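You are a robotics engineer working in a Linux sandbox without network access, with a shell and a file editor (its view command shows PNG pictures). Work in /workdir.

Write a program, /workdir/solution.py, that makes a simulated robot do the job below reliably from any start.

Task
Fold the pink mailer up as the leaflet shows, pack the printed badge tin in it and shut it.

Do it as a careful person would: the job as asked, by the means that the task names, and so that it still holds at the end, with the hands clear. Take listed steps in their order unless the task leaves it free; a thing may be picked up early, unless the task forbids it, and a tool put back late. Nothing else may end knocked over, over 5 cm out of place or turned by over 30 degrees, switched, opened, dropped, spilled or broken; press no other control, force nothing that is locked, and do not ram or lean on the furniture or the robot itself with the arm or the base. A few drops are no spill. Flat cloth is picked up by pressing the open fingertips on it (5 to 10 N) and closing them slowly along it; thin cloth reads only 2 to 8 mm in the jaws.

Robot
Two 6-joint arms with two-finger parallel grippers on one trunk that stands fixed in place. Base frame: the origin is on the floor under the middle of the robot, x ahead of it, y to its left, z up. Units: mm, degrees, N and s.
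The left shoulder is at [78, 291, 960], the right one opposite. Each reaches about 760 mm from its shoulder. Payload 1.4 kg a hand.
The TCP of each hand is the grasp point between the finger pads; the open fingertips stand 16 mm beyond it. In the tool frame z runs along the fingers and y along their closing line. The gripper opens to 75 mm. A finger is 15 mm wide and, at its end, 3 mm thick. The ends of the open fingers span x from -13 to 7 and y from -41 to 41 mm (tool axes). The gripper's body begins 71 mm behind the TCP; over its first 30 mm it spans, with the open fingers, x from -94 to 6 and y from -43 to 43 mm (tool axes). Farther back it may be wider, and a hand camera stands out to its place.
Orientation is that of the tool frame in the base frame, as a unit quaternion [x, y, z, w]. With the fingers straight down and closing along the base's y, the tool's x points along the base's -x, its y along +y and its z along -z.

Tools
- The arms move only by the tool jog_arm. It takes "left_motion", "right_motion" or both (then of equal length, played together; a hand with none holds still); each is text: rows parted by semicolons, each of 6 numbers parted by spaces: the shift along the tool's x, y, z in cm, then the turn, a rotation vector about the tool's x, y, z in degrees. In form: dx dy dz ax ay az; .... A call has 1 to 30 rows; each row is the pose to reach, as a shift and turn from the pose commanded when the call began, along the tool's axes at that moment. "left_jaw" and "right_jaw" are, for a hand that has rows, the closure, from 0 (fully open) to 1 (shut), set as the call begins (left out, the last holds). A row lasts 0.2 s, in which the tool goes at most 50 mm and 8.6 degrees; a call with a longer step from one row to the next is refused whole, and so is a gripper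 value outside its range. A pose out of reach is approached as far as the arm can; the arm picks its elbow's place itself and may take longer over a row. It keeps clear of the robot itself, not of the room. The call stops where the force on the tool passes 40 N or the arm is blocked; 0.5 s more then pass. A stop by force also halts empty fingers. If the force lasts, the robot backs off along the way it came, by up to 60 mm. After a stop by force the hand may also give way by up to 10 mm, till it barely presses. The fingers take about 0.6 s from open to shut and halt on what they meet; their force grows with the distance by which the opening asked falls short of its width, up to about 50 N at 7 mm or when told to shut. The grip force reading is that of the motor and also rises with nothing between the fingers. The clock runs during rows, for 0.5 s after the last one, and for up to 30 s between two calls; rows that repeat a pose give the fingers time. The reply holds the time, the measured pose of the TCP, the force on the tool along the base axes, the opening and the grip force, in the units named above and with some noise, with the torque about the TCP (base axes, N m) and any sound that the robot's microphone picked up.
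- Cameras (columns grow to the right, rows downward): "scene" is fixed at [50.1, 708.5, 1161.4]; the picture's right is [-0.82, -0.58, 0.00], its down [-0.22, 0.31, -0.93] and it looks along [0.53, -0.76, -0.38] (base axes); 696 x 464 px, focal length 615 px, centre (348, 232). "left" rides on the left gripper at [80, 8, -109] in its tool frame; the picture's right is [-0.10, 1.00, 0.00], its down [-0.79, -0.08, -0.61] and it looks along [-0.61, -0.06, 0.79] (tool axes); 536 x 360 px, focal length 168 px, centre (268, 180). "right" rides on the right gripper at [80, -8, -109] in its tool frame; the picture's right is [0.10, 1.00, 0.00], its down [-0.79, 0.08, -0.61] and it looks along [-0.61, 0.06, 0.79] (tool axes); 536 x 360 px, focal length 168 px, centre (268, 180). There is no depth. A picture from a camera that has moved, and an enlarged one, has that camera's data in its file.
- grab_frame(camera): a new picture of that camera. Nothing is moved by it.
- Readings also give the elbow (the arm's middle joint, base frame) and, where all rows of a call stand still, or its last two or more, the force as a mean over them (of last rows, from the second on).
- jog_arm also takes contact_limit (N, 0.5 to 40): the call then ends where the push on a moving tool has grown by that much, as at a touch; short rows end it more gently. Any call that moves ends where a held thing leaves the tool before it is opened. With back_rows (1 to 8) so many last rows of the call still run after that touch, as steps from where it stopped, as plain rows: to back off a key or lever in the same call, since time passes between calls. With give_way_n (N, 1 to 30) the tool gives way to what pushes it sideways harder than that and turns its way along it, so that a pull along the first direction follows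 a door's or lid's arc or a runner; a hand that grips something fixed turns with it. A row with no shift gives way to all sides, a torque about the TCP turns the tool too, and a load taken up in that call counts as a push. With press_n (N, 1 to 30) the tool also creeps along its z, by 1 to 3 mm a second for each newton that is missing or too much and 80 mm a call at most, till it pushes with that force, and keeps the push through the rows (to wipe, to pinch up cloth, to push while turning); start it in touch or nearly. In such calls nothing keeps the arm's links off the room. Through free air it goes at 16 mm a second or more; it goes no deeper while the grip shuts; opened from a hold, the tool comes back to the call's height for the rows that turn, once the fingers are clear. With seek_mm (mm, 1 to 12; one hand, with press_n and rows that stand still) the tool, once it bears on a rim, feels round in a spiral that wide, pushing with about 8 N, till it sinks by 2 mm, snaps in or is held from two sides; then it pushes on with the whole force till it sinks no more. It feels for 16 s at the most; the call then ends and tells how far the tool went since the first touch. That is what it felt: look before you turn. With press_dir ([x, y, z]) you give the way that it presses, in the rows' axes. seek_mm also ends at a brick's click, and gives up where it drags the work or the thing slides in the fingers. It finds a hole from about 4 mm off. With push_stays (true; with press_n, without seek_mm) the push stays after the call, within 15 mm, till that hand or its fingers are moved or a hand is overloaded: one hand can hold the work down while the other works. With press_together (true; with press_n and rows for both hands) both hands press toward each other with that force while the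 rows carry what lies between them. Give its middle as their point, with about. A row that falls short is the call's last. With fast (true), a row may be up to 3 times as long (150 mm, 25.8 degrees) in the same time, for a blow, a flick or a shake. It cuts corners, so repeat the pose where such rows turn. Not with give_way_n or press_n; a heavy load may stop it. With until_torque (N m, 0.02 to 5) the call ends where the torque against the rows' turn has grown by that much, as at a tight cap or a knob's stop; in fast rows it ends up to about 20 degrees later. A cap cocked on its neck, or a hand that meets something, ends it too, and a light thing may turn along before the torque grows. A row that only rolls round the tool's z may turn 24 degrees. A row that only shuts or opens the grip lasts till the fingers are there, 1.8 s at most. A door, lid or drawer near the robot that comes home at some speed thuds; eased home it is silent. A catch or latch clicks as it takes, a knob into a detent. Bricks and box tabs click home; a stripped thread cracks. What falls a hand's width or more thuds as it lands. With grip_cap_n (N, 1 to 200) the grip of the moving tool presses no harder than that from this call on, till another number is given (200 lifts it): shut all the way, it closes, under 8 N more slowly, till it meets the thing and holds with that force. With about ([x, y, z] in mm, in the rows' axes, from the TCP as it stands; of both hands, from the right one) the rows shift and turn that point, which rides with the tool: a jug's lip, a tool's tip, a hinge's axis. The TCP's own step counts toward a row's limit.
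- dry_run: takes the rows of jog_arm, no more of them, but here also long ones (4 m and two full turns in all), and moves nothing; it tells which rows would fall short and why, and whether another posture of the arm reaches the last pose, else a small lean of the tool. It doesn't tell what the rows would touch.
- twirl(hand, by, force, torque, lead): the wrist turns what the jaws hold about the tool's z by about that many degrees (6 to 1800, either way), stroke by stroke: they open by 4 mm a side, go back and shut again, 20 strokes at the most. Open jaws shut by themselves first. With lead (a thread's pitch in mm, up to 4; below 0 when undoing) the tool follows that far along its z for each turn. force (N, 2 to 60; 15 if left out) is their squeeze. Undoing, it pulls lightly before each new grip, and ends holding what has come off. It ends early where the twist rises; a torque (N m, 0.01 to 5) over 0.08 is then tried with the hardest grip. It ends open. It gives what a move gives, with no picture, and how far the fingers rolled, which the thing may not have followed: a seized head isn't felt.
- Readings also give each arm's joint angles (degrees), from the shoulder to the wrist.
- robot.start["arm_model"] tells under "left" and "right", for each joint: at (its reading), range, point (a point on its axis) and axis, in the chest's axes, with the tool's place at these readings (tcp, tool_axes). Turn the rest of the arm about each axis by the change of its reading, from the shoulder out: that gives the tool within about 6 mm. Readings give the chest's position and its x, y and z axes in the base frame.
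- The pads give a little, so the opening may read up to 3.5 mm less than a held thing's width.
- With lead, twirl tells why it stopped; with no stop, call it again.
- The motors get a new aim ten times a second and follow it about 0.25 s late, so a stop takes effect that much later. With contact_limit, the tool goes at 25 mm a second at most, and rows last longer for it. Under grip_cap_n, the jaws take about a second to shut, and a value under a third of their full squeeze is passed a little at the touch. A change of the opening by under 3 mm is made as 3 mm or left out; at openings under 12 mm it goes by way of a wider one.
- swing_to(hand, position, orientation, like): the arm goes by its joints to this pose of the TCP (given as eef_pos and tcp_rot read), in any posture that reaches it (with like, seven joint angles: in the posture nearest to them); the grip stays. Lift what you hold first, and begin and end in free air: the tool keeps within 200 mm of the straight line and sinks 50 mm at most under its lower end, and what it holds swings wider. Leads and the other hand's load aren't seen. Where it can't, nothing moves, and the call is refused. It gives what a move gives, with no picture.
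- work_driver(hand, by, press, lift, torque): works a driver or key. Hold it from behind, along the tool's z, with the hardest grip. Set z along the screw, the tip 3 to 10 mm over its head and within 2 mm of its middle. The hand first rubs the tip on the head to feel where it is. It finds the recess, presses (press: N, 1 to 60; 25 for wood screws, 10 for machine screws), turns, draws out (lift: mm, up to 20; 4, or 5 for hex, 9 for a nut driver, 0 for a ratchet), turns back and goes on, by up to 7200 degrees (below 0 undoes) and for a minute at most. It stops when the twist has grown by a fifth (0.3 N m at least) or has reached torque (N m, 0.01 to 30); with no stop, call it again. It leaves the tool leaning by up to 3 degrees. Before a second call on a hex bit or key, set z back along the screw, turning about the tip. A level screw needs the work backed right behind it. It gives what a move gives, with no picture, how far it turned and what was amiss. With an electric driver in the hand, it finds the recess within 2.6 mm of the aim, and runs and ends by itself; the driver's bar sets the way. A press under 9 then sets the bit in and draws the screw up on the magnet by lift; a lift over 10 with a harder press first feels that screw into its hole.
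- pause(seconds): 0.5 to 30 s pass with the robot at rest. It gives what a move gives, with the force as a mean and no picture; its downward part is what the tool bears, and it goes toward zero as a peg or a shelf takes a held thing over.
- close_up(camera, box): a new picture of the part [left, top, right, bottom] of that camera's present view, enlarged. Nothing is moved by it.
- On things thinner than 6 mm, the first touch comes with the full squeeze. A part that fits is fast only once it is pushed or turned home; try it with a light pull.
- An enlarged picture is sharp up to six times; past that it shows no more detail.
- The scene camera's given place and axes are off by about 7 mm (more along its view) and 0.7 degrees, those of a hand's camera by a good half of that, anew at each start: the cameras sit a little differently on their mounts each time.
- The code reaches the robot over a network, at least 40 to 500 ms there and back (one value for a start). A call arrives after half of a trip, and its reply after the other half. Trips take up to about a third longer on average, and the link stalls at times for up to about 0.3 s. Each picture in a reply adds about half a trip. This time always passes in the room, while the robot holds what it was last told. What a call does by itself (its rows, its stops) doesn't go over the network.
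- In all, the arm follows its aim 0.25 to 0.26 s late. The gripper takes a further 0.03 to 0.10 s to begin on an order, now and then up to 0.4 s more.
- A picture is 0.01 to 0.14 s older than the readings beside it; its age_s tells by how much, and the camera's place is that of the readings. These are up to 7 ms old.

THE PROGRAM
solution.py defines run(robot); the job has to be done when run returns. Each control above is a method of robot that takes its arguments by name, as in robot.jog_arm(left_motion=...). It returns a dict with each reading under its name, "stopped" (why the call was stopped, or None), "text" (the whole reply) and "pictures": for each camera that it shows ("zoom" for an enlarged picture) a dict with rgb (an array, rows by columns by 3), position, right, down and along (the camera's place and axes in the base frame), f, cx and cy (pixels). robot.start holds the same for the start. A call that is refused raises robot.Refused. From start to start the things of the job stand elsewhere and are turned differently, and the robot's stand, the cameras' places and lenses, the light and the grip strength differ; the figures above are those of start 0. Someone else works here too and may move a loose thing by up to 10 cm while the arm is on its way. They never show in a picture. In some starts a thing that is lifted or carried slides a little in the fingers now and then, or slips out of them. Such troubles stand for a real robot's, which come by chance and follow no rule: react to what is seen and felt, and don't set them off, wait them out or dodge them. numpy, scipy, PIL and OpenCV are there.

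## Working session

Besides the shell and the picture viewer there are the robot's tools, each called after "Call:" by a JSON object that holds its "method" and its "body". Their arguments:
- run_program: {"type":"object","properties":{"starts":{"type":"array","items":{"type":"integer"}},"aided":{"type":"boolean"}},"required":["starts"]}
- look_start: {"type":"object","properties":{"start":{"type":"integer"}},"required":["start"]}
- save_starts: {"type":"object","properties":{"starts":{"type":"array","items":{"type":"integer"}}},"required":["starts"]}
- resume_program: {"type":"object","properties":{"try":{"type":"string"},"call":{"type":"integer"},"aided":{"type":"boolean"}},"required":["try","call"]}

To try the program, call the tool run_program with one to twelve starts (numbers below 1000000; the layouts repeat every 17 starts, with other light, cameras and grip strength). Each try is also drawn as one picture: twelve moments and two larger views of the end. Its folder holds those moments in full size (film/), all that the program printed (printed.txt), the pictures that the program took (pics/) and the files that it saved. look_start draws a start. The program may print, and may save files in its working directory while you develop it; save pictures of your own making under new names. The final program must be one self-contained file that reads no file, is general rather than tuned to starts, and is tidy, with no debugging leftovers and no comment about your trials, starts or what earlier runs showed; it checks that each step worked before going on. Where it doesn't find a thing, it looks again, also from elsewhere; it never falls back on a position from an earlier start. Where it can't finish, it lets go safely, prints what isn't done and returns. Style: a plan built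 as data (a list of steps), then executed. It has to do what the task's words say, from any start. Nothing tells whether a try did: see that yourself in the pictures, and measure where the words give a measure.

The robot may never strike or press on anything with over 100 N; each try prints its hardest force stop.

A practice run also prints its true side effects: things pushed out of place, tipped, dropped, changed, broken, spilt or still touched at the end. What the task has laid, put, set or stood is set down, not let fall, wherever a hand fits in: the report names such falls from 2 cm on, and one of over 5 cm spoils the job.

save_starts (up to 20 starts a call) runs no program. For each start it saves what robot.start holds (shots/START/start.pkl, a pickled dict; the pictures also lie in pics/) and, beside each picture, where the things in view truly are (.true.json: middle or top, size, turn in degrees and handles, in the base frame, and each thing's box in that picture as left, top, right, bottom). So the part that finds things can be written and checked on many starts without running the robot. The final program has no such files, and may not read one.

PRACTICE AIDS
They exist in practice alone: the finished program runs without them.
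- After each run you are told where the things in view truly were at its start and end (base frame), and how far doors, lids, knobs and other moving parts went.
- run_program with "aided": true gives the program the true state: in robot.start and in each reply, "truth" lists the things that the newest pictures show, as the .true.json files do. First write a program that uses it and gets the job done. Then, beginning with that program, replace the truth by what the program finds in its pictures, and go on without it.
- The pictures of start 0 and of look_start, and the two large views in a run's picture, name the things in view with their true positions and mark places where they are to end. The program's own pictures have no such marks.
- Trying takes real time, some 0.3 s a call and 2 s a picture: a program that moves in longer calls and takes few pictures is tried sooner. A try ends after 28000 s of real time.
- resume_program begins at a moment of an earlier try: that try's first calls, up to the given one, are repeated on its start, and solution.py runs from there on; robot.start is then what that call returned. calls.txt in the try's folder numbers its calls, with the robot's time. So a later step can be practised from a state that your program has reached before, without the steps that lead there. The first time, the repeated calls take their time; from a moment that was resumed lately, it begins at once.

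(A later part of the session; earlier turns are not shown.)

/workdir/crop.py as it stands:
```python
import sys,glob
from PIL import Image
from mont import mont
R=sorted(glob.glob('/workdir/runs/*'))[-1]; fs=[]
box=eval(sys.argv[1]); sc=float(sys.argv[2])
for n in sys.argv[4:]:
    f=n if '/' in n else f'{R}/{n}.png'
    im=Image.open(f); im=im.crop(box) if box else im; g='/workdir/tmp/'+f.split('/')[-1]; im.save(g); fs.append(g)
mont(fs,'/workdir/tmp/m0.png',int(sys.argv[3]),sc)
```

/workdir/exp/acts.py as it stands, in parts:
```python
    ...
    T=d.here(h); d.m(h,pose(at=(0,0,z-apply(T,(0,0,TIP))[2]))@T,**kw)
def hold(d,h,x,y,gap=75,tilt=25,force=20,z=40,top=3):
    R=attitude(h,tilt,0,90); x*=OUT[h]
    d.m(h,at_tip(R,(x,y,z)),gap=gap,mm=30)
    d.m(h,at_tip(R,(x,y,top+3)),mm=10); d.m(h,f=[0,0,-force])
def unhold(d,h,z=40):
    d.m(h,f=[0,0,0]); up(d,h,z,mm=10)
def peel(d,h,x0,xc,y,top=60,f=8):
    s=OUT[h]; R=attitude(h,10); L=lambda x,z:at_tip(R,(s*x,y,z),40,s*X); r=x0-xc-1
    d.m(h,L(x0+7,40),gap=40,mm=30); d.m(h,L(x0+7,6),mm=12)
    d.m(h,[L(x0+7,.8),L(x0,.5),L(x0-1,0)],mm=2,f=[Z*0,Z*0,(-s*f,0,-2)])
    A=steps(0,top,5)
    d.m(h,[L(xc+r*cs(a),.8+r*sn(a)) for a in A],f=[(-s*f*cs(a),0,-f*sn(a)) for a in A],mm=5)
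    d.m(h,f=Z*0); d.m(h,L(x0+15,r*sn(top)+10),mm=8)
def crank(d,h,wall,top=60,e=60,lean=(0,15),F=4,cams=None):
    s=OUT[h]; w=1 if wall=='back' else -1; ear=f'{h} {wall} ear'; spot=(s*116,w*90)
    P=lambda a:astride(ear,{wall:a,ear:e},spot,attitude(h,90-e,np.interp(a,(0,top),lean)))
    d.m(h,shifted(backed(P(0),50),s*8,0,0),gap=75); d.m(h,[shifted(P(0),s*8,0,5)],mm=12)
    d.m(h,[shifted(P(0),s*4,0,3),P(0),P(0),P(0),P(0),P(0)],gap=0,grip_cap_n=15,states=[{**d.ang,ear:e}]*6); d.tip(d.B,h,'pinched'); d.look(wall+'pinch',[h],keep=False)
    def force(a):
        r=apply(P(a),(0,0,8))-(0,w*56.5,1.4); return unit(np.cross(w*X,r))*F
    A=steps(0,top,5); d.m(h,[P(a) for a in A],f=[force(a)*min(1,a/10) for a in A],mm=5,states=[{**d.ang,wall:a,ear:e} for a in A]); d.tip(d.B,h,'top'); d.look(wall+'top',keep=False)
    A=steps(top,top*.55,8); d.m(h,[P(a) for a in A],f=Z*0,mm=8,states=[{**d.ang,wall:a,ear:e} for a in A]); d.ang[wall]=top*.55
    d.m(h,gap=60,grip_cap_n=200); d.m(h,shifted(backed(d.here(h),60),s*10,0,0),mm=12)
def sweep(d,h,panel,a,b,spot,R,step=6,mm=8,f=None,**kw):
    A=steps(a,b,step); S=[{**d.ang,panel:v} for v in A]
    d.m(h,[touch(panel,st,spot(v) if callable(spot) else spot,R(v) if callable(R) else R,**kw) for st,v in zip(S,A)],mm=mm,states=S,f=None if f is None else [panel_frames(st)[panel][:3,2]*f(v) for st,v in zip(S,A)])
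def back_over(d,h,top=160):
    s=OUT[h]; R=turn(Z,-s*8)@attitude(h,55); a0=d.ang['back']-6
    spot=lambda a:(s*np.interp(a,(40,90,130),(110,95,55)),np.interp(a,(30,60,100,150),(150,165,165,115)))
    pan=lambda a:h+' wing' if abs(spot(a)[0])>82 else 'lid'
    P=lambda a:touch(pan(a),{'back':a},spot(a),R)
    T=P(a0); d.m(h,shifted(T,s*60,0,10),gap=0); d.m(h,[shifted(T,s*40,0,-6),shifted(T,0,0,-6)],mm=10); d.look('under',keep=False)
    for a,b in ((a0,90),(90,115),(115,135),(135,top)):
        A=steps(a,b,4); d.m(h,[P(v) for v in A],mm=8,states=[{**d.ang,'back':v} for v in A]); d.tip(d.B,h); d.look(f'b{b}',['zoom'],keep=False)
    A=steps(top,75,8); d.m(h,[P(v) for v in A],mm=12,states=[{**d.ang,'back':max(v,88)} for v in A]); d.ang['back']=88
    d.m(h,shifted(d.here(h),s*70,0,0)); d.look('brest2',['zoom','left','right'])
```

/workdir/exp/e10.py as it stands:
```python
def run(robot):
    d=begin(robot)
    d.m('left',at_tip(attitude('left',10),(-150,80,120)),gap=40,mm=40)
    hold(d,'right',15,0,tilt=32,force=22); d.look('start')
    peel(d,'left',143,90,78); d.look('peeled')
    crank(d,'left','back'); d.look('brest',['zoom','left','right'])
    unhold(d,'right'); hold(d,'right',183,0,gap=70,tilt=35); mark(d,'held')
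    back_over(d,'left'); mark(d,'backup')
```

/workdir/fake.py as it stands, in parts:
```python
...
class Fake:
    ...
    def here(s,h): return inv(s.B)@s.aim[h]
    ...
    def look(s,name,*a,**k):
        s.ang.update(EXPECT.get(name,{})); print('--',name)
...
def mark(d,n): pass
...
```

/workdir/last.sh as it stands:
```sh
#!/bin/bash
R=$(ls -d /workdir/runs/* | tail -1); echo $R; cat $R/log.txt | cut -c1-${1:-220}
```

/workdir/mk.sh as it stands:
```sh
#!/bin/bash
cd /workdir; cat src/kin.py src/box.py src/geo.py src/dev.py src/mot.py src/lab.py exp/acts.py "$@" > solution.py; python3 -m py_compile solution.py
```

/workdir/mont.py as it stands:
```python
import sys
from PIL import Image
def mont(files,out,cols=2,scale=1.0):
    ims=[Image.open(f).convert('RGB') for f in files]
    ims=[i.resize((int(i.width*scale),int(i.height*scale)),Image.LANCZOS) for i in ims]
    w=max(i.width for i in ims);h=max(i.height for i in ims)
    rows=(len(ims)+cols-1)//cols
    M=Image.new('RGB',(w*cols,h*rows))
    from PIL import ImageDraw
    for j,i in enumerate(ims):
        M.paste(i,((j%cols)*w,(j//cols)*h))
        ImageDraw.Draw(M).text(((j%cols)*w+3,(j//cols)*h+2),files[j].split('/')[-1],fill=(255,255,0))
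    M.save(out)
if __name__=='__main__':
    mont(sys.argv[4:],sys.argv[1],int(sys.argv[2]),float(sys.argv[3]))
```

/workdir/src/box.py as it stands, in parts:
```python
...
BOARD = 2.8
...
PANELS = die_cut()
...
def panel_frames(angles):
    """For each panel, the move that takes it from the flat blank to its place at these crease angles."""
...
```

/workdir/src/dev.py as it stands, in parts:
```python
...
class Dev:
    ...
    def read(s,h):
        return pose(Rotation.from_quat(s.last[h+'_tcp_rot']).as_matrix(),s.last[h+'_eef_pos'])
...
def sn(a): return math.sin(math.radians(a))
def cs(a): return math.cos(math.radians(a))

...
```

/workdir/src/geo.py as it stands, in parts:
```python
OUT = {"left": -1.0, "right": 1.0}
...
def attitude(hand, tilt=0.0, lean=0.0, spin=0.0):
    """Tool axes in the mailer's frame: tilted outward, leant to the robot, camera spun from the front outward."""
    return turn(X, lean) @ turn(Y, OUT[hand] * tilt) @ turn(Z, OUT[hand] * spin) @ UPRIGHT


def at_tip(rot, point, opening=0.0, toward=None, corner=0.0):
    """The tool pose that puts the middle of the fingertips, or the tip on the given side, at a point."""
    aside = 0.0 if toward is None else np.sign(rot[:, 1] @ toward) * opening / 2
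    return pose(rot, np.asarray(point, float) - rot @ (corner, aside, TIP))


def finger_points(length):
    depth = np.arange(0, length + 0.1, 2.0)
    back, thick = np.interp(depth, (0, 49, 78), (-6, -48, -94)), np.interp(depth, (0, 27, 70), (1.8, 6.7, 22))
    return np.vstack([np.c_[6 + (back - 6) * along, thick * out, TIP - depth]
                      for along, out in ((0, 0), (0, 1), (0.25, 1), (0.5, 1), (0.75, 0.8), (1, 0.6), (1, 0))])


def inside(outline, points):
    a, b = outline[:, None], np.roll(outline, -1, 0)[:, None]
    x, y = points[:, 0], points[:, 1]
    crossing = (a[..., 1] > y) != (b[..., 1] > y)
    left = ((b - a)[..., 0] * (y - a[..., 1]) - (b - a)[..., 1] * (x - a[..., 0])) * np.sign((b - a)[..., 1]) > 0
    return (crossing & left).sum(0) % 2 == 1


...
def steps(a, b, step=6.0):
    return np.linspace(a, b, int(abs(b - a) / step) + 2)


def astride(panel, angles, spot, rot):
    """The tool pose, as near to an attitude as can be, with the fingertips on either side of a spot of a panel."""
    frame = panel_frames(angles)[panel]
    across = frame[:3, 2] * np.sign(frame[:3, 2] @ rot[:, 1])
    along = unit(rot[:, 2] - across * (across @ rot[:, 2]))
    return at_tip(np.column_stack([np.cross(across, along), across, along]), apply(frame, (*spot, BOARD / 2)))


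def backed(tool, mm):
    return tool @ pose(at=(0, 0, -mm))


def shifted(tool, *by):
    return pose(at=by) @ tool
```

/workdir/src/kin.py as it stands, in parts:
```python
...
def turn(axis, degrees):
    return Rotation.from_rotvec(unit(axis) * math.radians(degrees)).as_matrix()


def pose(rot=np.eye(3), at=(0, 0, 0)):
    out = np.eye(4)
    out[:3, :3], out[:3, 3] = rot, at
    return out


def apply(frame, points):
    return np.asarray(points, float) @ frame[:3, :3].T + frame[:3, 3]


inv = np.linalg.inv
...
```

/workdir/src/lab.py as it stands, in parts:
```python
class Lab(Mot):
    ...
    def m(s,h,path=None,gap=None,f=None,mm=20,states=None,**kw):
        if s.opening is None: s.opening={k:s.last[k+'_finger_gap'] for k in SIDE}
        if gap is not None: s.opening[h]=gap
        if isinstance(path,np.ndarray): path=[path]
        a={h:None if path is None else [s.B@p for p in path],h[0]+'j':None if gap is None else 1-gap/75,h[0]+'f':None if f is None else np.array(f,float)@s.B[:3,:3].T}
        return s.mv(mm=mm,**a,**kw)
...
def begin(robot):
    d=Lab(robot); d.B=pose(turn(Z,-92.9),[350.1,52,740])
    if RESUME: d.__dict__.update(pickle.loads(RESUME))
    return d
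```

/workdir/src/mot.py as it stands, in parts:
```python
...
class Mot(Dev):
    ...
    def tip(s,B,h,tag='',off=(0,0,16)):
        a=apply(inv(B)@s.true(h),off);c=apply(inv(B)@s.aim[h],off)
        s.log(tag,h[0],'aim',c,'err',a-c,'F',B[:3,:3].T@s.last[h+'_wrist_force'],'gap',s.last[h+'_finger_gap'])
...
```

View /workdir/tmp/m0.png

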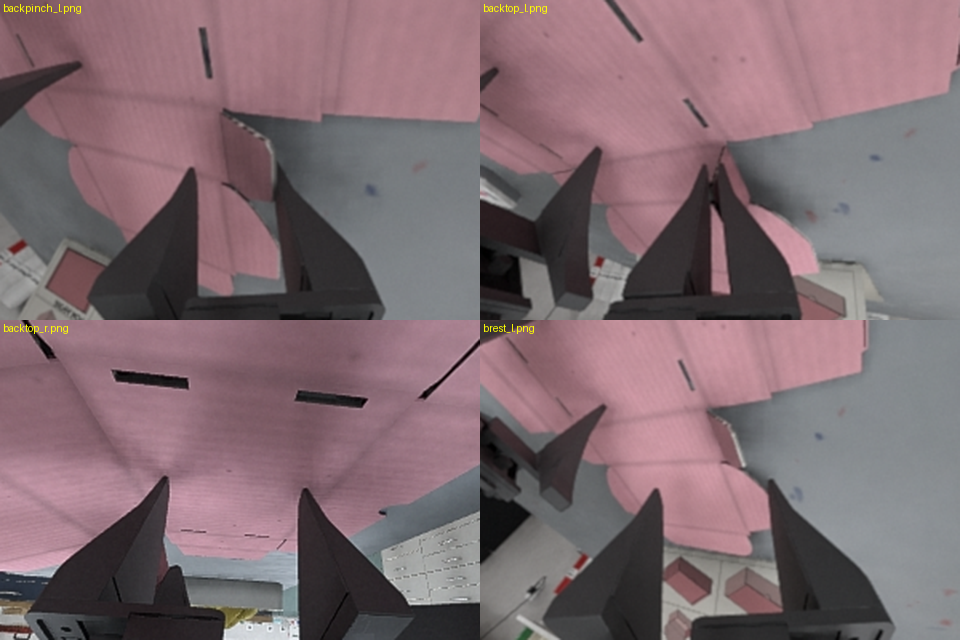

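```bash
cd /workdir && python3 - <<'EOF'
s=open('exp/acts.py').read()
s=s.replace("d.m(h,[shifted(P(0),s*4,0,3),P(0),P(0),P(0),P(0),P(0)],gap=0,grip_cap_n=15,states=[{**d.ang,ear:e}]*6)","d.m(h,[shifted(P(0),s*4,0,3),P(0)],gap=30,states=[{**d.ang,ear:e}]*2); d.m(h,gap=.8)")
s=s.replace(",grip_cap_n=200","").replace("d.tip(d.B,h,'pinched')","d.tip(d.B,h,'pinched %.0f'%d.last.get(h+'_finger_force',0))")
open('exp/acts.py','w').write(s)
s=open('exp/e10.py').read()
s=s.replace("    unhold(d,'right'); hold","    if d.ang['back']<15: return\n    unhold(d,'right'); hold").replace("90,78)","90,78,top=70)")
open('exp/e10.py','w').write(s)
EOF
./mk.sh exp/e10.py
```

```text
(no output)
```

Call:
{"method": "run_program", "body": {"starts": [10], "aided": true}}

```text
start 10: the program ran to its end; ended at 50 s after 28 calls; force stops 0; side effects: shop mailer is still touched; picture: runs/026_start10/film.png
truly, at the start (base frame, mm): pink mailer middle [350.0, 52.0, 741.0], turned -93.0 degrees; printed badge tin middle [387.0, -255.0, 752.0], turned 137.0 degrees; pink mailer inside top [354.0, 52.0, 743.0], turned -93.0 degrees; pink mailer front wall middle [267.0, 56.0, 741.0], turned to 0.0 degrees (shut 90.0, open 0.0); pink mailer right inner wall middle [341.0, -127.0, 741.0], turned to 0.0 degrees (shut 90.0, open 0.0); pink mailer left outer wall middle [356.0, 172.0, 741.0], turned to -0.0 degrees (shut 90.0, open 0.0); pink mailer left front ear middle [274.0, 171.0, 741.0], turned to -0.0 degrees (shut 90.0, open 0.0); pink mailer right wall top middle [343.0, -98.0, 741.0], turned to 0.0 degrees (shut 90.0, open 0.0); pink mailer back wall middle [433.0, 48.0, 741.0], turned to -0.0 degrees (shut 90.0, open 0.0); pink mailer left wall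 top middle [357.0, 202.0, 741.0], turned to 0.0 degrees (shut 90.0, open 0.0); pink mailer right outer wall middle [344.0, -68.0, 741.0], turned to -0.0 degrees (shut 90.0, open 0.0); pink mailer left back ear middle [437.0, 163.0, 741.0], turned to 0.0 degrees (shut 90.0, open 0.0); pink mailer right front ear middle [263.0, -58.0, 741.0], turned to -0.0 degrees (shut 90.0, open 0.0); pink mailer left inner wall middle [359.0, 231.0, 741.0], turned to 0.0 degrees (shut 90.0, open 0.0); pink mailer right back ear middle [426.0, -66.0, 741.0], turned to 0.0 degrees (shut 90.0, open 0.0); pink mailer lid middle [514.0, 44.0, 741.0], turned to -0.0 degrees (shut 90.0, open 0.0)
truly, at the end (base frame, mm): pink mailer middle [347.0, 55.0, 741.0], turned -92.0 degrees; pink mailer inside top [351.0, 54.0, 743.0], turned -92.0 degrees; pink mailer front wall middle [264.0, 57.0, 742.0], turned to 0.0 degrees (shut 90.0, open 0.0); pink mailer back wall middle [430.0, 52.0, 746.0], turned to 8.6 degrees (shut 90.0, open 0.0); pink mailer left back ear middle [429.0, 162.0, 760.0], turned to 36.5 degrees (shut 90.0, open 0.0); pink mailer right outer wall middle [343.0, -65.0, 742.0], turned to 0.3 degrees (shut 90.0, open 0.0); pink mailer right front ear middle [262.0, -58.0, 742.0], turned to 0.3 degrees (shut 90.0, open 0.0); pink mailer left wall top middle [351.0, 204.0, 742.0], turned to -0.0 degrees (shut 90.0, open 0.0); pink mailer right back ear middle [425.0, -62.0, 745.0], turned to 0.0 degrees (shut 90.0, open 0.0); pink mailer left outer wall middle [350.0, 175.0, 741.0], turned to 0.0 degrees (shut 90.0, open 0.0); pink mailer right wall top middle [343.0, -95.0, 742.0], turned to -0.0 degrees (shut 90.0, open 0.0); pink mailer left inner wall middle [352.0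, 234.0, 741.0], turned to -0.0 degrees (shut 90.0, open 0.0); pink mailer left lid wing middle [514.0, 151.0, 758.0], turned to 0.0 degrees (shut 90.0, open 0.0); pink mailer right inner wall middle [342.0, -125.0, 742.0], turned to -0.0 degrees (shut 90.0, open 0.0); pink mailer left front ear middle [268.0, 171.0, 742.0], turned to -0.0 degrees (shut 90.0, open 0.0); pink mailer lid middle [510.0, 50.0, 758.0], turned to -0.1 degrees (shut 90.0, open 0.0)
truly, parts that move: pink mailer front wall turns from 90 (shut) to 0 (open) degrees: 0 at the start, 0 to 0 on the way, 0 at the end; pink mailer right inner wall turns from 90 (shut) to 0 (open) degrees: 0 at the start, 0 to 0 on the way, -0 at the end; pink mailer left outer wall turns from 90 (shut) to 0 (open) degrees: -0 at the start, -0 to -0 on the way, 0 at the end; pink mailer left front ear turns from 90 (shut) to 0 (open) degrees: -0 at the start, -0 to -0 on the way, -0 at the end; pink mailer right wall top turns from 90 (shut) to 0 (open) degrees: 0 at the start, 0 to 0 on the way, -0 at the end; pink mailer back wall turns from 90 (shut) to 0 (open) degrees: -0 at the start, -0 to 24.2 on the way, 8.6 at the end; pink mailer left wall top turns from 90 (shut) to 0 (open) degrees: 0 at the start, 0 to 0 on the way, -0 at the end; pink mailer right outer wall turns from 90 (shut) to 0 (open) degrees: -0 at the start, -0 to 0.3 on the way, 0.3 at the end
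```

```bash
cd /workdir && ./last.sh
```

```text
/workdir/runs/026_start10
[6] start BOX [350.1  52.1] -92.8 z 741.0 tilt 0 
[14] peeled BOX [350.1  52. ] -92.9 z 741.0 tilt 0 lbe=24
[18] pinched 50 l aim [-103.    90.    23.9] err [-0.8 -0.6 -1.2] F [-2.1 -0.6  2.7] gap 2.1
[19] backpinch BOX [350.1  52.1] -92.8 z 741.0 tilt 0 lbe=60
[20] top l aim [-103.    53.8   41.7] err [-2.2 12.2 -6.2] F [ 1.  11.1 -8. ] gap 5.5
[22] backtop BOX [346.3  54.4] -91.3 z 741.0 tilt 0 back=24 lbe=67
[28] brest BOX [346.7  54.6] -91.6 z 741.0 tilt 0 back=9 lbe=36
```

```bash
cd /workdir && python3 - <<'EOF'
s=open('exp/acts.py').read()
a=s.index('def crank'); b=s.index('def sweep')
s=s[:a]+'''def crank(d,h,wall,top=48,e=65,lean=-10):
    s=OUT[h]; w=1 if wall=='back' else -1; ear=f'{h} {wall} ear'; spot=(s*120,w*80)
    G=astride(ear,{ear:e},spot,turn(Y,s*(90-e))@attitude(h,0,lean))
    P=lambda a:panel_frames({wall:a})[wall]@G
    d.m(h,shifted(backed(P(0),45),s*8,0,0),gap=75); d.m(h,[shifted(P(0),s*8,0,2)],mm=12)
    d.m(h,[shifted(P(0),s*4,0,1),P(0)],gap=30,states=[{**d.ang,ear:e}]*2); d.m(h,gap=0); d.tip(d.B,h,'pinched')
    A=steps(0,top,4); d.m(h,[P(a) for a in A],mm=5,states=[{**d.ang,wall:a,ear:e} for a in A]); d.tip(d.B,h,'top'); d.look(wall+'top',[h],keep=False)
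    A=steps(top,top*.5,6); d.m(h,[P(a) for a in A],mm=8,states=[{**d.ang,wall:a,ear:e} for a in A]); d.ang[wall]=top*.5
    d.m(h,gap=60); d.m(h,shifted(backed(d.here(h),50),s*10,0,0),mm=12)
'''+s[b:]
open('exp/acts.py','w').write(s)
EOF
python3 fake.py "
EXPECT.update({'peeled':{'left back ear':25},'brest':{'back':22,'left back ear':29}})
exec(open('exp/e10.py').read()); begin=lambda r:Fake(place(350,52,-93)); run(0)" | grep -v '  | $'; ./mk.sh exp/e10.py
```

```text
-- start
-- peeled
crank 22 l 14  | left back ear:fing=-1@0-13
-- backtop
crank 23 l 6  | left back ear:fing=-1@0-5
crank 24 l 1  | left back ear:tip=-3@0-0 left back ear:fing=-2@0-0
crank 24 l 7  | left back ear:fing=5@0-0
-- brest
-- under
back_over 35 l 20  | left wing:fing=-6@0-19
-- b90
back_over 35 l 8  | left wing:fing=-3@0-7 lid:fing=1@4-7
-- b115
back_over 35 l 7  | lid:fing=1@0-6 left wing:fing=2@0-3
-- b135
back_over 35 l 8  | lid:fing=3@0-7
-- b160
back_over 36 l 12  | lid:fing=1@0-7 left wing:fing=-3@5-9
-- brest2
```

Call:
{"method": "run_program", "body": {"starts": [10], "aided": true}}

```text
start 10: the program ran to its end; ended at 96 s after 50 calls; force stops 0; side effects: shop mailer right inner is still touched; picture: runs/027_start10/film.png
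truly, at the start (base frame, mm): pink mailer middle [350.0, 52.0, 741.0], turned -93.0 degrees; printed badge tin middle [387.0, -255.0, 752.0], turned 137.0 degrees; pink mailer inside top [354.0, 52.0, 743.0], turned -93.0 degrees; pink mailer front wall middle [267.0, 56.0, 741.0], turned to 0.0 degrees (shut 90.0, open 0.0); pink mailer right inner wall middle [341.0, -127.0, 741.0], turned to 0.0 degrees (shut 90.0, open 0.0); pink mailer left outer wall middle [356.0, 172.0, 741.0], turned to -0.0 degrees (shut 90.0, open 0.0); pink mailer left front ear middle [274.0, 171.0, 741.0], turned to -0.0 degrees (shut 90.0, open 0.0); pink mailer right wall top middle [343.0, -98.0, 741.0], turned to 0.0 degrees (shut 90.0, open 0.0); pink mailer back wall middle [433.0, 48.0, 741.0], turned to -0.0 degrees (shut 90.0, open 0.0); pink mailer left wall top middle [357.0, 202.0, 741.0], turned to 0.0 degrees (shut 90.0, open 0.0); pink mailer right outer wall middle [344.0, -68.0, 741.0], turned to -0.0 degrees (shut 90.0, open 0.0); pink mailer left back ear middle [437.0, 163.0, 741.0], turned to 0.0 degrees (shut 90.0, open 0.0); pink mailer right front ear middle [263.0, -58.0, 741.0], turned to -0.0 degrees (shut 90.0, open 0.0); pink mailer left inner wall middle [359.0, 231.0, 741.0], turned to 0.0 degrees (shut 90.0, open 0.0); pink mailer right back ear middle [426.0, -66.0, 741.0], turned to 0.0 degrees (shut 90.0, open 0.0); pink mailer lid middle [514.0, 44.0, 741.0], turned to -0.0 degrees (shut 90.0, open 0.0)
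truly, at the end (base frame, mm): pink mailer middle [350.0, 53.0, 742.0], turned -93.0 degrees; printed badge tin middle [387.0, -255.0, 752.0], turned 137.0 degrees; pink mailer inside top [354.0, 52.0, 743.0], turned -93.0 degrees; pink mailer right inner wall middle [341.0, -126.0, 741.0], turned to 0.2 degrees (shut 90.0, open 0.0); pink mailer right wall top middle [343.0, -97.0, 741.0], turned to 0.0 degrees (shut 90.0, open 0.0); pink mailer right outer wall middle [344.0, -67.0, 742.0], turned to -0.2 degrees (shut 90.0, open 0.0); pink mailer right front ear middle [263.0, -58.0, 742.0], turned to 1.3 degrees (shut 90.0, open 0.0); pink mailer right back ear middle [425.0, -66.0, 749.0], turned to -0.0 degrees (shut 90.0, open 0.0); pink mailer left back ear middle [432.0, 159.0, 763.0], turned to 35.6 degrees (shut 90.0, open 0.0); pink mailer left lid wing middle [515.0, 146.0, 775.0], turned to 1.3 degrees (shut 90.0, open 0.0); pink mailer left inner wall middle [359.0, 232.0, 742.0], turned to 0.1 degrees (shut 90.0, open 0.0); pink mailer left wall top middle [358.0, 202.0, 742.0], turned to 0.1 degrees (shut 90.0, open 0.0); pink mailer left outer wall middle [356.0, 172.0, 742.0], turned to 0.1 degrees (shut 90.0, open 0.0); pink mailer right lid wing middle [506.0, -56.0, 775.0], turned to 0.0 degrees (shut 90.0, open 0.0); pink mailer front wall middle [268.0, 57.0, 742.0], turned to -0.0 degrees (shut 90.0, open 0.0); pink mailer back wall middle [432.0, 49.0, 750.0], turned to 17.9 degrees (shut 90.0, open 0.0)
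truly, parts that move: pink mailer front wall turns from 90 (shut) to 0 (open) degrees: 0 at the start, 0 to 0 on the way, -0 at the end; pink mailer right inner wall turns from 90 (shut) to 0 (open) degrees: 0 at the start, 0 to 0.2 on the way, 0.2 at the end; pink mailer left outer wall turns from 90 (shut) to 0 (open) degrees: -0 at the start, -0 to 0.1 on the way, 0.1 at the end; pink mailer left front ear turns from 90 (shut) to 0 (open) degrees: -0 at the start, -0 to 0.2 on the way, 0.2 at the end; pink mailer right wall top turns from 90 (shut) to 0 (open) degrees: 0 at the start, 0 to 0 on the way, 0 at the end; pink mailer back wall turns from 90 (shut) to 0 (open) degrees: -0 at the start, -0 to 47.7 on the way, 17.9 at the end; pink mailer left wall top turns from 90 (shut) to 0 (open) degrees: 0 at the start, 0 to 0.1 on the way, 0.1 at the end; pink mailer right outer wall turns from 90 (shut) to 0 (open) degrees: -0 at the start, -0.2 to -0 on the way, -0.2 at the end
```

```bash
cd /workdir && ./last.sh
```

```text
/workdir/runs/027_start10
[6] start BOX [350.1  52.1] -92.8 z 741.0 tilt 0 
[14] peeled BOX [350.1  52. ] -92.9 z 741.0 tilt 0 lbe=23
[18] pinched l aim [-102.7   80.    28.6] err [-0.9 -1.  -1.2] F [-1.6 -0.9  1.9] gap 2.1
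[19] top l aim [-102.7   52.    37.1] err [-0.6 -0.2 -2.1] F [ 0.4  4.6 -2.5] gap 2.1
[20] backtop BOX [350.1  52.1] -92.8 z 741.0 tilt 0 back=48 lbe=65
[26] brest BOX [350.1  52. ] -92.9 z 741.0 tilt 0 back=20 lbe=36
[32] MARK held
[36] under BOX [350.2  52.4] -92.8 z 742.0 tilt 0 back=20 lbe=36
[37]  l aim [-95.   65.3 109.9] err [-0.9 -0.6 -1.4] F [-1.7  5.8 -1.4] gap 0.0
[38] b90 BOX [350.3  52.6] -92.8 z 742.0 tilt 0 back=18 lbe=36 lw=1 rfe=1
[39]  l aim [-70.   23.8  89.3] err [ 0.3 -0.6  0.4] F [-0.7  2.4 -1. ] gap 0.0
[40] b115 BOX [350.3  52.6] -92.7 z 742.0 tilt 0 back=18 lbe=36 lw=1 rfe=1
[41]  l aim [-55.    9.3  58.1] err [ 0.2 -0.6 -0.3] F [-1.8  1.   2.1] gap 0.0
[42] b135 BOX [350.3  52.6] -92.7 z 742.0 tilt 0 back=18 lbe=36 lw=1 rfe=1
[43]  l aim [-55.    3.2  26. ] err [0.8 0.6 0.6] F [-1.1 -0.6  3.4] gap 0.0
[44] b160 BOX [350.3  52.6] -92.7 z 742.0 tilt 0 back=18 lbe=36 lw=1 rfe=1
[49] brest2 BOX [350.3  52.6] -92.7 z 742.0 tilt 0 back=18 lbe=36 lw=1 rfe=1
[50] MARK backup
```

```bash
cd /workdir && python3 crop.py None 1 2 under_l b90_z
```

```text
(no output)
```

View /workdir/tmp/m0.png

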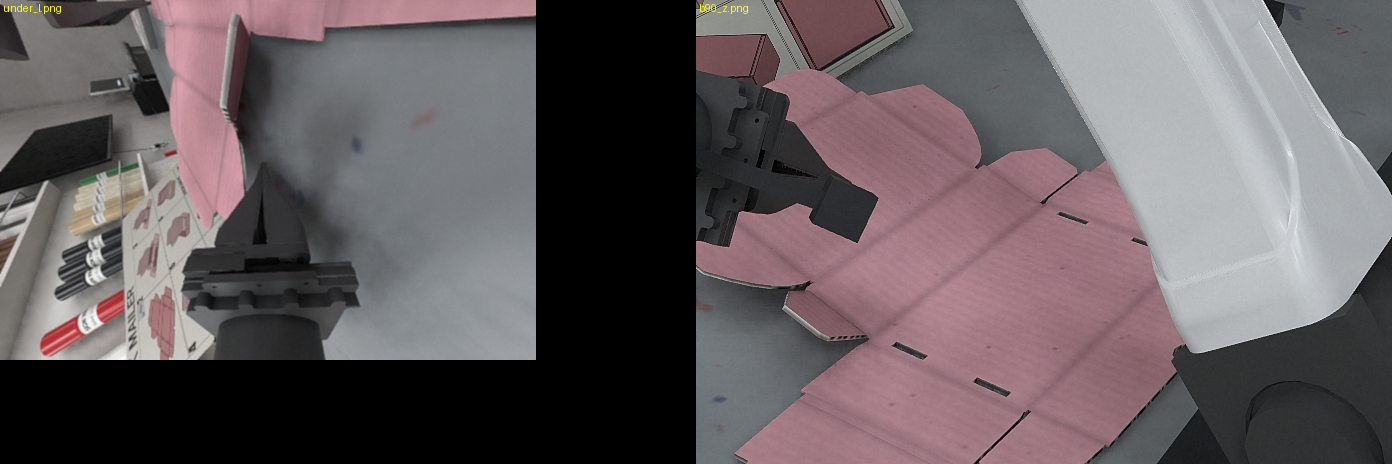

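```bash
cd /workdir && python3 - <<'EOF'
s=open('exp/acts.py').read()
a=s.index('def back_over')
s=s[:a]+'''def touch2(panels,angles,spot,rot,face=-1,length=70):
    fr=panel_frames(angles); frame=fr[panels[0]]
    tool=at_tip(rot,apply(frame,(*spot,BOARD/2*(1+face)))); f=finger_points(length); f=np.vstack([f,f*(1,-1,1)])
    p=apply(inv(frame)@tool,f); p=p[np.any([inside(PANELS[k][3],p) for k in panels],0)]
    return pose(at=face*(face*(BOARD/2*(1+face)-p[:,2])).max(initial=0.0)*frame[:3,2])@tool
def back_over(d,h,top=160):
    s=OUT[h]; a0=d.ang['back']-3; R=lambda a:attitude(h,np.interp(a,(100,150),(65,35)))
    spot=lambda a:(s*np.interp(a,(30,80,130),(85,65,45)),np.interp(a,(100,150),(165,115)))
    P=lambda a:touch2(['lid',h+' wing','back'],{'back':a},spot(a),R(a))
    T=P(a0); d.m(h,shifted(T,s*60,0,25),gap=0); d.m(h,[shifted(T,s*45,0,8),T],mm=10); d.look('under',[h],keep=False)
    for a,b in ((a0,60),(60,90),(90,115),(115,135),(135,top)):
        A=steps(a,b,4); d.m(h,[P(v) for v in A],mm=8,states=[{**d.ang,'back':v} for v in A]); d.tip(d.B,h); d.look(f'b{b}',['zoom'],keep=False)
    A=steps(top,75,8); d.m(h,[P(v) for v in A],mm=12,states=[{**d.ang,'back':max(v,88)} for v in A]); d.ang['back']=88
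    d.m(h,shifted(d.here(h),s*85,0,0)); d.look('brest2',['zoom','left','right'])
'''
open('exp/acts.py','w').write(s)
s=open('exp/e10.py').read()
s=s.replace("crank(d,'left','back')","crank(d,'left','back',top=64,lean=-12)")
open('exp/e10.py','w').write(s)
EOF
python3 fake.py "
EXPECT.update({'peeled':{'left back ear':25},'brest':{'back':30,'left back ear':36}})
exec(open('exp/e10.py').read()); begin=lambda r:Fake(place(350,52,-93)); run(0)" | grep -v '  | $'; ./mk.sh exp/e10.py
```

```text
-- start
-- peeled
crank 22 l 18  | left back ear:fing=-1@0-17
-- backtop
crank 23 l 7  | left back ear:fing=-1@0-6
crank 24 l 1  | left back ear:tip=-3@0-0 left back ear:fing=-2@0-0
crank 24 l 7  | left back ear:fing=4@0-0
-- brest
back_over 37 l 17 jm=-6q3 | 
back_over 37 l 9 jm=-5q3 | 
-- under
back_over 39 l 10 jm=5q4 | left wing:fing=1@0-9
-- b60
back_over 39 l 9  | left wing:fing=-0@0-8 lid:fing=-0@6-8
-- b90
back_over 39 l 8  | lid:fing=-0@0-7 left wing:fing=-0@0-5
-- b115
back_over 39 l 7  | lid:fing=3@0-5
-- b135
-- b160
back_over 40 l 12  | lid:fing=0@4-9 left wing:fing=0@7-9
-- brest2
```

```bash
cd /workdir && sed -i 's/R=lambda a:attitude(h,np.interp(a,(100,150),(65,35)))/R=lambda a:turn(Z,-s*np.interp(a,(35,75),(8,0)))@attitude(h,np.interp(a,(100,150),(60,35)))/' exp/acts.py && python3 fake.py "
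EXPECT.update({'peeled':{'left back ear':25},'brest':{'back':30,'left back ear':36}})
exec(open('exp/e10.py').read()); begin=lambda r:Fake(place(350,52,-93)); run(0)" | grep -v '  | $' | grep back_over; ./mk.sh exp/e10.py
```

```text
back_over 39 l 10  | left wing:fing=1@0-9
back_over 39 l 9  | left wing:fing=-0@0-8 lid:fing=-0@6-8
back_over 39 l 8  | lid:fing=-0@0-7 left wing:fing=-0@0-5
back_over 39 l 7  | lid:fing=3@0-4
back_over 40 l 12  | lid:fing=0@4-9 left wing:fing=0@7-9
```

Call:
{"method": "run_program", "body": {"starts": [10], "aided": true}}

```text
start 10: the program ran to its end; ended at 101 s after 51 calls; force stops 0; side effects: shop mailer right inner is still touched; picture: runs/028_start10/film.png
truly, at the start (base frame, mm): pink mailer middle [350.0, 52.0, 741.0], turned -93.0 degrees; printed badge tin middle [387.0, -255.0, 752.0], turned 137.0 degrees; pink mailer inside top [354.0, 52.0, 743.0], turned -93.0 degrees; pink mailer front wall middle [267.0, 56.0, 741.0], turned to 0.0 degrees (shut 90.0, open 0.0); pink mailer right inner wall middle [341.0, -127.0, 741.0], turned to 0.0 degrees (shut 90.0, open 0.0); pink mailer left outer wall middle [356.0, 172.0, 741.0], turned to -0.0 degrees (shut 90.0, open 0.0); pink mailer left front ear middle [274.0, 171.0, 741.0], turned to -0.0 degrees (shut 90.0, open 0.0); pink mailer right wall top middle [343.0, -98.0, 741.0], turned to 0.0 degrees (shut 90.0, open 0.0); pink mailer back wall middle [433.0, 48.0, 741.0], turned to -0.0 degrees (shut 90.0, open 0.0); pink mailer left wall top middle [357.0, 202.0, 741.0], turned to 0.0 degrees (shut 90.0, open 0.0); pink mailer right outer wall middle [344.0, -68.0, 741.0], turned to -0.0 degrees (shut 90.0, open 0.0); pink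 mailer left back ear middle [437.0, 163.0, 741.0], turned to 0.0 degrees (shut 90.0, open 0.0); pink mailer right front ear middle [263.0, -58.0, 741.0], turned to -0.0 degrees (shut 90.0, open 0.0); pink mailer left inner wall middle [359.0, 231.0, 741.0], turned to 0.0 degrees (shut 90.0, open 0.0); pink mailer right back ear middle [426.0, -66.0, 741.0], turned to 0.0 degrees (shut 90.0, open 0.0); pink mailer lid middle [514.0, 44.0, 741.0], turned to -0.0 degrees (shut 90.0, open 0.0)
truly, at the end (base frame, mm): pink mailer middle [346.0, 53.0, 742.0], turned -92.0 degrees; printed badge tin middle [387.0, -255.0, 752.0], turned 137.0 degrees; pink mailer inside top [350.0, 53.0, 743.0], turned -92.0 degrees; pink mailer right inner wall middle [341.0, -126.0, 741.0], turned to 0.2 degrees (shut 90.0, open 0.0); pink mailer right wall top middle [342.0, -97.0, 741.0], turned to -0.2 degrees (shut 90.0, open 0.0); pink mailer right outer wall middle [343.0, -67.0, 742.0], turned to 0.0 degrees (shut 90.0, open 0.0); pink mailer left lid wing middle [488.0, 143.0, 815.0], turned to 48.0 degrees (shut 90.0, open 0.0); pink mailer left back ear middle [420.0, 162.0, 765.0], turned to 28.4 degrees (shut 90.0, open 0.0); pink mailer right back ear middle [420.0, -64.0, 756.0], turned to 0.8 degrees (shut 90.0, open 0.0); pink mailer right front ear middle [261.0, -59.0, 742.0], turned to 1.1 degrees (shut 90.0, open 0.0); pink mailer left inner wall middle [352.0, 232.0, 743.0], turned to -0.0 degrees (shut 90.0, open 0.0); pink mailer left wall top middle [351.0, 203.0, 742.0], turned to -0.1 degrees (shut 90.0, open 0.0); pink mailer left outer wall middle [350.0, 173.0, 742.0], turned to 1.0 degrees (shut 90.0, open 0.0); pink mailer lid middle [492.0, 48.0, 802.0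], turned to 0.6 degrees (shut 90.0, open 0.0); pink mailer right lid wing middle [490.0, -53.0, 803.0], turned to 0.0 degrees (shut 90.0, open 0.0); pink mailer back wall middle [425.0, 50.0, 756.0], turned to 34.0 degrees (shut 90.0, open 0.0)
truly, parts that move: pink mailer front wall turns from 90 (shut) to 0 (open) degrees: 0 at the start, 0 to 0 on the way, -0 at the end; pink mailer right inner wall turns from 90 (shut) to 0 (open) degrees: 0 at the start, 0 to 5.7 on the way, 0.2 at the end; pink mailer left outer wall turns from 90 (shut) to 0 (open) degrees: -0 at the start, -0.3 to 1 on the way, 1 at the end; pink mailer left front ear turns from 90 (shut) to 0 (open) degrees: -0 at the start, -0 to -0 on the way, 0 at the end; pink mailer right wall top turns from 90 (shut) to 0 (open) degrees: 0 at the start, -0.2 to 6 on the way, -0.2 at the end; pink mailer back wall turns from 90 (shut) to 0 (open) degrees: -0 at the start, -0 to 72.8 on the way, 34 at the end; pink mailer left wall top turns from 90 (shut) to 0 (open) degrees: 0 at the start, -0.1 to 0 on the way, -0.1 at the end; pink mailer right outer wall turns from 90 (shut) to 0 (open) degrees: -0 at the start, -0.1 to 5.8 on the way, 0 at the end
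```

```bash
cd /workdir && ./last.sh
```

```text
/workdir/runs/028_start10
[6] start BOX [350.1  52.1] -92.8 z 741.0 tilt 0 
[14] peeled BOX [350.1  52. ] -92.9 z 741.0 tilt 0 lbe=23
[18] pinched l aim [-102.7   80.    28.6] err [-0.7 -1.2 -2.1] F [-1.3 -5.   1.7] gap 2.1
[19] top l aim [-102.7   42.4   34.4] err [-0.6  0.4 -2.6] F [0.3 4.9 0.7] gap 2.1
[20] backtop BOX [349.6  52.5] -92.6 z 741.0 tilt 0 back=64 lbe=65
[26] brest BOX [349.7  52.4] -92.5 z 741.0 tilt 0 back=28 lbe=36
[32] MARK held
[35] under BOX [349.9  52.8] -92.7 z 742.0 tilt 0 back=27 lbe=36
[36]  l aim [-73.  138.   79.6] err [-1.8  1.3 -3. ] F [-1.8  4.9 -1.6] gap 0.0
[37] b60 BOX [349.7  49.3] -93.0 z 768.0 tilt 12 back=37 lid=1 lbe=36 lw=4 rfe=3 ro=4 rt=4 ri=4
[38]  l aim [-61.   63.9 109.9] err [-6.7 17.5  1.8] F [-3.3  7.4 -2.1] gap 0.0
[39] b90 BOX [346.8  46. ] -92.5 z 781.0 tilt 17 back=60 lid=1 lbe=34 lw=2 rfe=4 rbe=-3 ro=6 rt=6 ri=6
[40]  l aim [-51.   23.7  89.3] err [-23.6  34.9   5.7] F [-10.4   6.5   2.7] gap 0.0
[41] b115 BOX [344.9  49.5] -91.7 z 768.0 tilt 12 back=73 lid=1 lbe=35 lw=6 rfe=5 rbe=-5 ro=6 rt=4 ri=3
[42]  l aim [-45.    9.1  58. ] err [-4.1 10.8 -0.5] F [-1.3  2.6  1.7] gap 0.0
[43] b135 BOX [346.1  50.4] -91.7 z 765.0 tilt 11 back=39 lbe=28 lw=68 rfe=4 rbe=1 ro=5 rt=3 ri=3
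[44]  l aim [-45.    3.   25.6] err [-0.4  0.  -1.6] F [0.2 0.5 3.3] gap 0.0
[45] b160 BOX [346.3  52.7] -91.8 z 742.0 tilt 0 back=34 lbe=28 lw=48 lo=1 rfe=1 rbe=1
[50] brest2 BOX [346.3  52.8] -91.8 z 742.0 tilt 0 back=34 lid=1 lbe=28 lw=48 lo=1 rfe=1 rbe=1
[51] MARK backup
```

```bash
cd /workdir && python3 crop.py None 0.7 2 b60_z b90_z b115_z b135_z
```

```text
(no output)
```

View /workdir/tmp/m0.png

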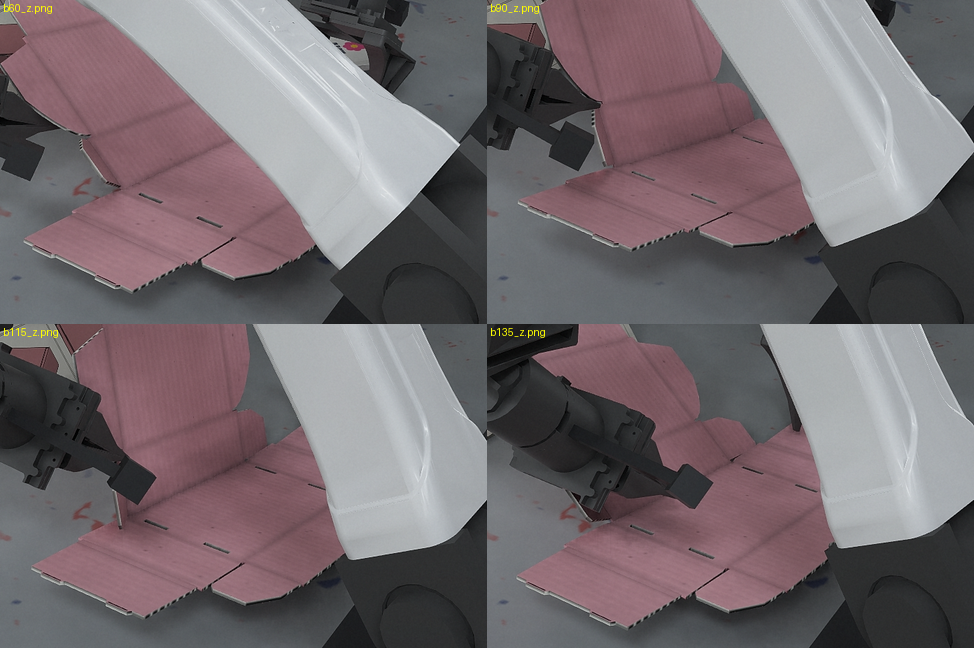

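```bash
cd /workdir && python3 - <<'EOF'
s=open('exp/acts.py').read()
a=s.index('def back_over')
s=s[:a]+'''def moment(a,rest,k=2.6): return k*min(max(a-rest+20,0)*min(1,max(0,a-rest+2)/6),25+.42*a)
def back_stroke(d,h,stops,spot,R,name):
    s=OUT[h]; r0=d.ang['back']; a0=r0-3; top=stops[-1]; rest=.6*top-8
    P=lambda a:touch2(['lid',h+' wing','back','tuck'],{'back':a},spot(a),R(a),length=110)
    T=P(a0); out=140-abs(spot(a0)[0]); d.m(h,shifted(T,s*(out+10),0,30),gap=0); d.m(h,[shifted(T,s*out,0,10),T],mm=12)
    for a,b in zip([a0]+stops,stops):
        A=steps(a,b,4); d.m(h,[P(v) for v in A],mm=8,states=[{**d.ang,'back':v} for v in A],f=[np.array([0,-sn(v),cs(v)])*moment(v,r0)/(spot(v)[1]-56) for v in A]); d.tip(d.B,h); d.look(f'{name}{b}',['zoom'],keep=False)
    A=steps(top,rest-8,8); d.m(h,[P(v) for v in A],mm=12,f=Z*0,states=[{**d.ang,'back':max(v,rest)} for v in A]); d.ang['back']=rest
    d.m(h,shifted(d.here(h),s*(150-abs(spot(rest)[0])),0,10)); d.look(name+'rest',['left','right'])
def back1(d,h):
    s=OUT[h]; back_stroke(d,h,[60,85,108],lambda a:(s*np.interp(a,(30,80),(80,50)),np.interp(a,(30,80),(163,170))),lambda a:turn(Z,-s*np.interp(a,(35,75),(10,0)))@attitude(h,66),'a')
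def back2(d,h):
    s=OUT[h]; back_stroke(d,h,[80,100,120,140,166],lambda a:(s*np.interp(a,(55,100),(50,25)),np.interp(a,(110,155),(165,115))),lambda a:turn(Z,-s*np.interp(a,(35,75),(10,0)))@attitude(h,np.interp(a,(105,155),(70,35))),'b')
'''
s=s.replace("def hold(d,h,x,y,gap=75,tilt=25,force=20,z=40,top=3):\n    R=attitude(h,tilt,0,90)","def hold(d,h,x,y,gap=75,tilt=25,force=20,z=40,top=3,lean=0):\n    R=attitude(h,tilt,lean,90)")
open('exp/acts.py','w').write(s)
EOF
cat > exp/e10.py <<'EOF'
def run(robot):
    d=begin(robot)
    d.m('left',at_tip(attitude('left',10),(-150,80,120)),gap=40,mm=40)
    hold(d,'right',40,-30,gap=35,tilt=30,force=24); d.look('start')
    peel(d,'left',143,90,78,top=70,f=7); d.look('peeled')
    crank(d,'left','back',top=64,lean=-12); d.look('brest'); mark(d,'cranked')
    back1(d,'left')
    unhold(d,'right'); hold(d,'right',137,-30,gap=35,tilt=45); mark(d,'held')
    back2(d,'left'); mark(d,'backup')
EOF
python3 fake.py "
EXPECT.update({'peeled':{'left back ear':25},'brest':{'back':28,'left back ear':36}})
exec(open('exp/e10.py').read()); begin=lambda r:Fake(place(350,52,-93)); run(0)" | grep -v '  | $' | grep -v '^--' | grep -v ^crank; ./mk.sh exp/e10.py
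```

```text
back_stroke 37 l 11 tab=5rail | 
back_stroke 39 l 10 tab=5rail | left wing:fing=1@0-9
back_stroke 39 l 8  | left wing:fing=0@0-7 lid:fing=2@5-7
back_stroke 39 l 7  | lid:fing=0@0-6 left wing:fing=0@0-6
back_stroke 40 l 9  | lid:fing=0@0-4 left wing:fing=0@0-7
back_stroke 37 l 4 jm=11q3 | 
back_stroke 37 l 15 jm=12q3 | 
back_stroke 39 l 8  | left wing:rail=1@0-7 left wing:fing=1@2-7 lid:fing=4@6-7
back_stroke 39 l 7  | lid:fing=-0@0-6 left wing:fing=-0@0-6 left wing:rail=-0@0-6
back_stroke 39 l 7  | lid:fing=1@0-6 left wing:fing=2@0-2 left wing:rail=0@0-4
back_stroke 39 l 7  | lid:fing=3@0-4
back_stroke 40 l 12  | lid:fing=1@4-10 left wing:rail=0@7-10 left wing:fing=1@8-10
back_stroke 41 l 16 jm=7q3 | 
```

Call:
{"method": "run_program", "body": {"starts": [10], "aided": true}}

```text
start 10: the program ran to its end; ended at 124 s after 61 calls; force stops 0; side effects: shop mailer right side is still touched; shop mailer right roll is still touched; picture: runs/029_start10/film.png
truly, at the start (base frame, mm): pink mailer middle [350.0, 52.0, 741.0], turned -93.0 degrees; printed badge tin middle [387.0, -255.0, 752.0], turned 137.0 degrees; pink mailer inside top [354.0, 52.0, 743.0], turned -93.0 degrees; pink mailer front wall middle [267.0, 56.0, 741.0], turned to 0.0 degrees (shut 90.0, open 0.0); pink mailer right inner wall middle [341.0, -127.0, 741.0], turned to 0.0 degrees (shut 90.0, open 0.0); pink mailer left outer wall middle [356.0, 172.0, 741.0], turned to -0.0 degrees (shut 90.0, open 0.0); pink mailer left front ear middle [274.0, 171.0, 741.0], turned to -0.0 degrees (shut 90.0, open 0.0); pink mailer right wall top middle [343.0, -98.0, 741.0], turned to 0.0 degrees (shut 90.0, open 0.0); pink mailer back wall middle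 [433.0, 48.0, 741.0], turned to -0.0 degrees (shut 90.0, open 0.0); pink mailer left wall top middle [357.0, 202.0, 741.0], turned to 0.0 degrees (shut 90.0, open 0.0); pink mailer right outer wall middle [344.0, -68.0, 741.0], turned to -0.0 degrees (shut 90.0, open 0.0); pink mailer left back ear middle [437.0, 163.0, 741.0], turned to 0.0 degrees (shut 90.0, open 0.0); pink mailer right front ear middle [263.0, -58.0, 741.0], turned to -0.0 degrees (shut 90.0, open 0.0); pink mailer left inner wall middle [359.0, 231.0, 741.0], turned to 0.0 degrees (shut 90.0, open 0.0); pink mailer right back ear middle [426.0, -66.0, 741.0], turned to 0.0 degrees (shut 90.0, open 0.0); pink mailer lid middle [514.0, 44.0, 741.0], turned to -0.0 degrees (shut 90.0, open 0.0)
truly, at the end (base frame, mm): pink mailer middle [302.0, 62.0, 742.0], turned -74.0 degrees; printed badge tin middle [387.0, -255.0, 752.0], turned 137.0 degrees; pink mailer inside top [305.0, 63.0, 743.0], turned -74.0 degrees; pink mailer right wall top middle [343.0, -82.0, 741.0], turned to 0.3 degrees (shut 90.0, open 0.0); pink mailer right outer wall middle [335.0, -54.0, 741.0], turned to -0.0 degrees (shut 90.0, open 0.0); pink mailer right inner wall middle [351.0, -111.0, 742.0], turned to 0.0 degrees (shut 90.0, open 0.0); pink mailer left lid wing middle [387.0, 192.0, 831.0], turned to 1.3 degrees (shut 90.0, open 0.0); pink mailer right front ear middle [255.0, -71.0, 742.0], turned to 1.4 degrees (shut 90.0, open 0.0); pink mailer right back ear middle [402.0, -29.0, 762.0], turned to -1.4 degrees (shut 90.0, open 0.0); pink mailer tuck flap middle [458.0, 107.0, 894.0], turned to -1.1 degrees (shut 90.0, open 0.0); pink mailer lid middle [415.0, 94.0, 830.0], turned to 1.1 degrees (shut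 90.0, open 0.0); pink mailer left back ear middle [328.0, 184.0, 770.0], turned to 34.2 degrees (shut 90.0, open 0.0); pink mailer front wall middle [222.0, 39.0, 742.0], turned to 0.0 degrees (shut 90.0, open 0.0); pink mailer right lid wing middle [444.0, -3.0, 831.0], turned to -1.4 degrees (shut 90.0, open 0.0); pink mailer back wall middle [371.0, 81.0, 763.0], turned to 54.6 degrees (shut 90.0, open 0.0); pink mailer left outer wall middle [268.0, 177.0, 742.0], turned to -0.1 degrees (shut 90.0, open 0.0)
truly, parts that move: pink mailer front wall turns from 90 (shut) to 0 (open) degrees: 0 at the start, 0 to 0 on the way, 0 at the end; pink mailer right inner wall turns from 90 (shut) to 0 (open) degrees: 0 at the start, 0 to 0 on the way, 0 at the end; pink mailer left outer wall turns from 90 (shut) to 0 (open) degrees: -0 at the start, -8.4 to -0 on the way, -0.1 at the end; pink mailer left front ear turns from 90 (shut) to 0 (open) degrees: -0 at the start, -0 to -0 on the way, 0 at the end; pink mailer right wall top turns from 90 (shut) to 0 (open) degrees: 0 at the start, 0 to 3.7 on the way, 0.3 at the end; pink mailer back wall turns from 90 (shut) to 0 (open) degrees: -0 at the start, -0 to 103.9 on the way, 54.6 at the end; pink mailer left wall top turns from 90 (shut) to 0 (open) degrees: 0 at the start, 0 to 2.5 on the way, 1.8 at the end; pink mailer right outer wall turns from 90 (shut) to 0 (open) degrees: -0 at the start, -0.1 to 5.3 on the way, -0 at the end
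```

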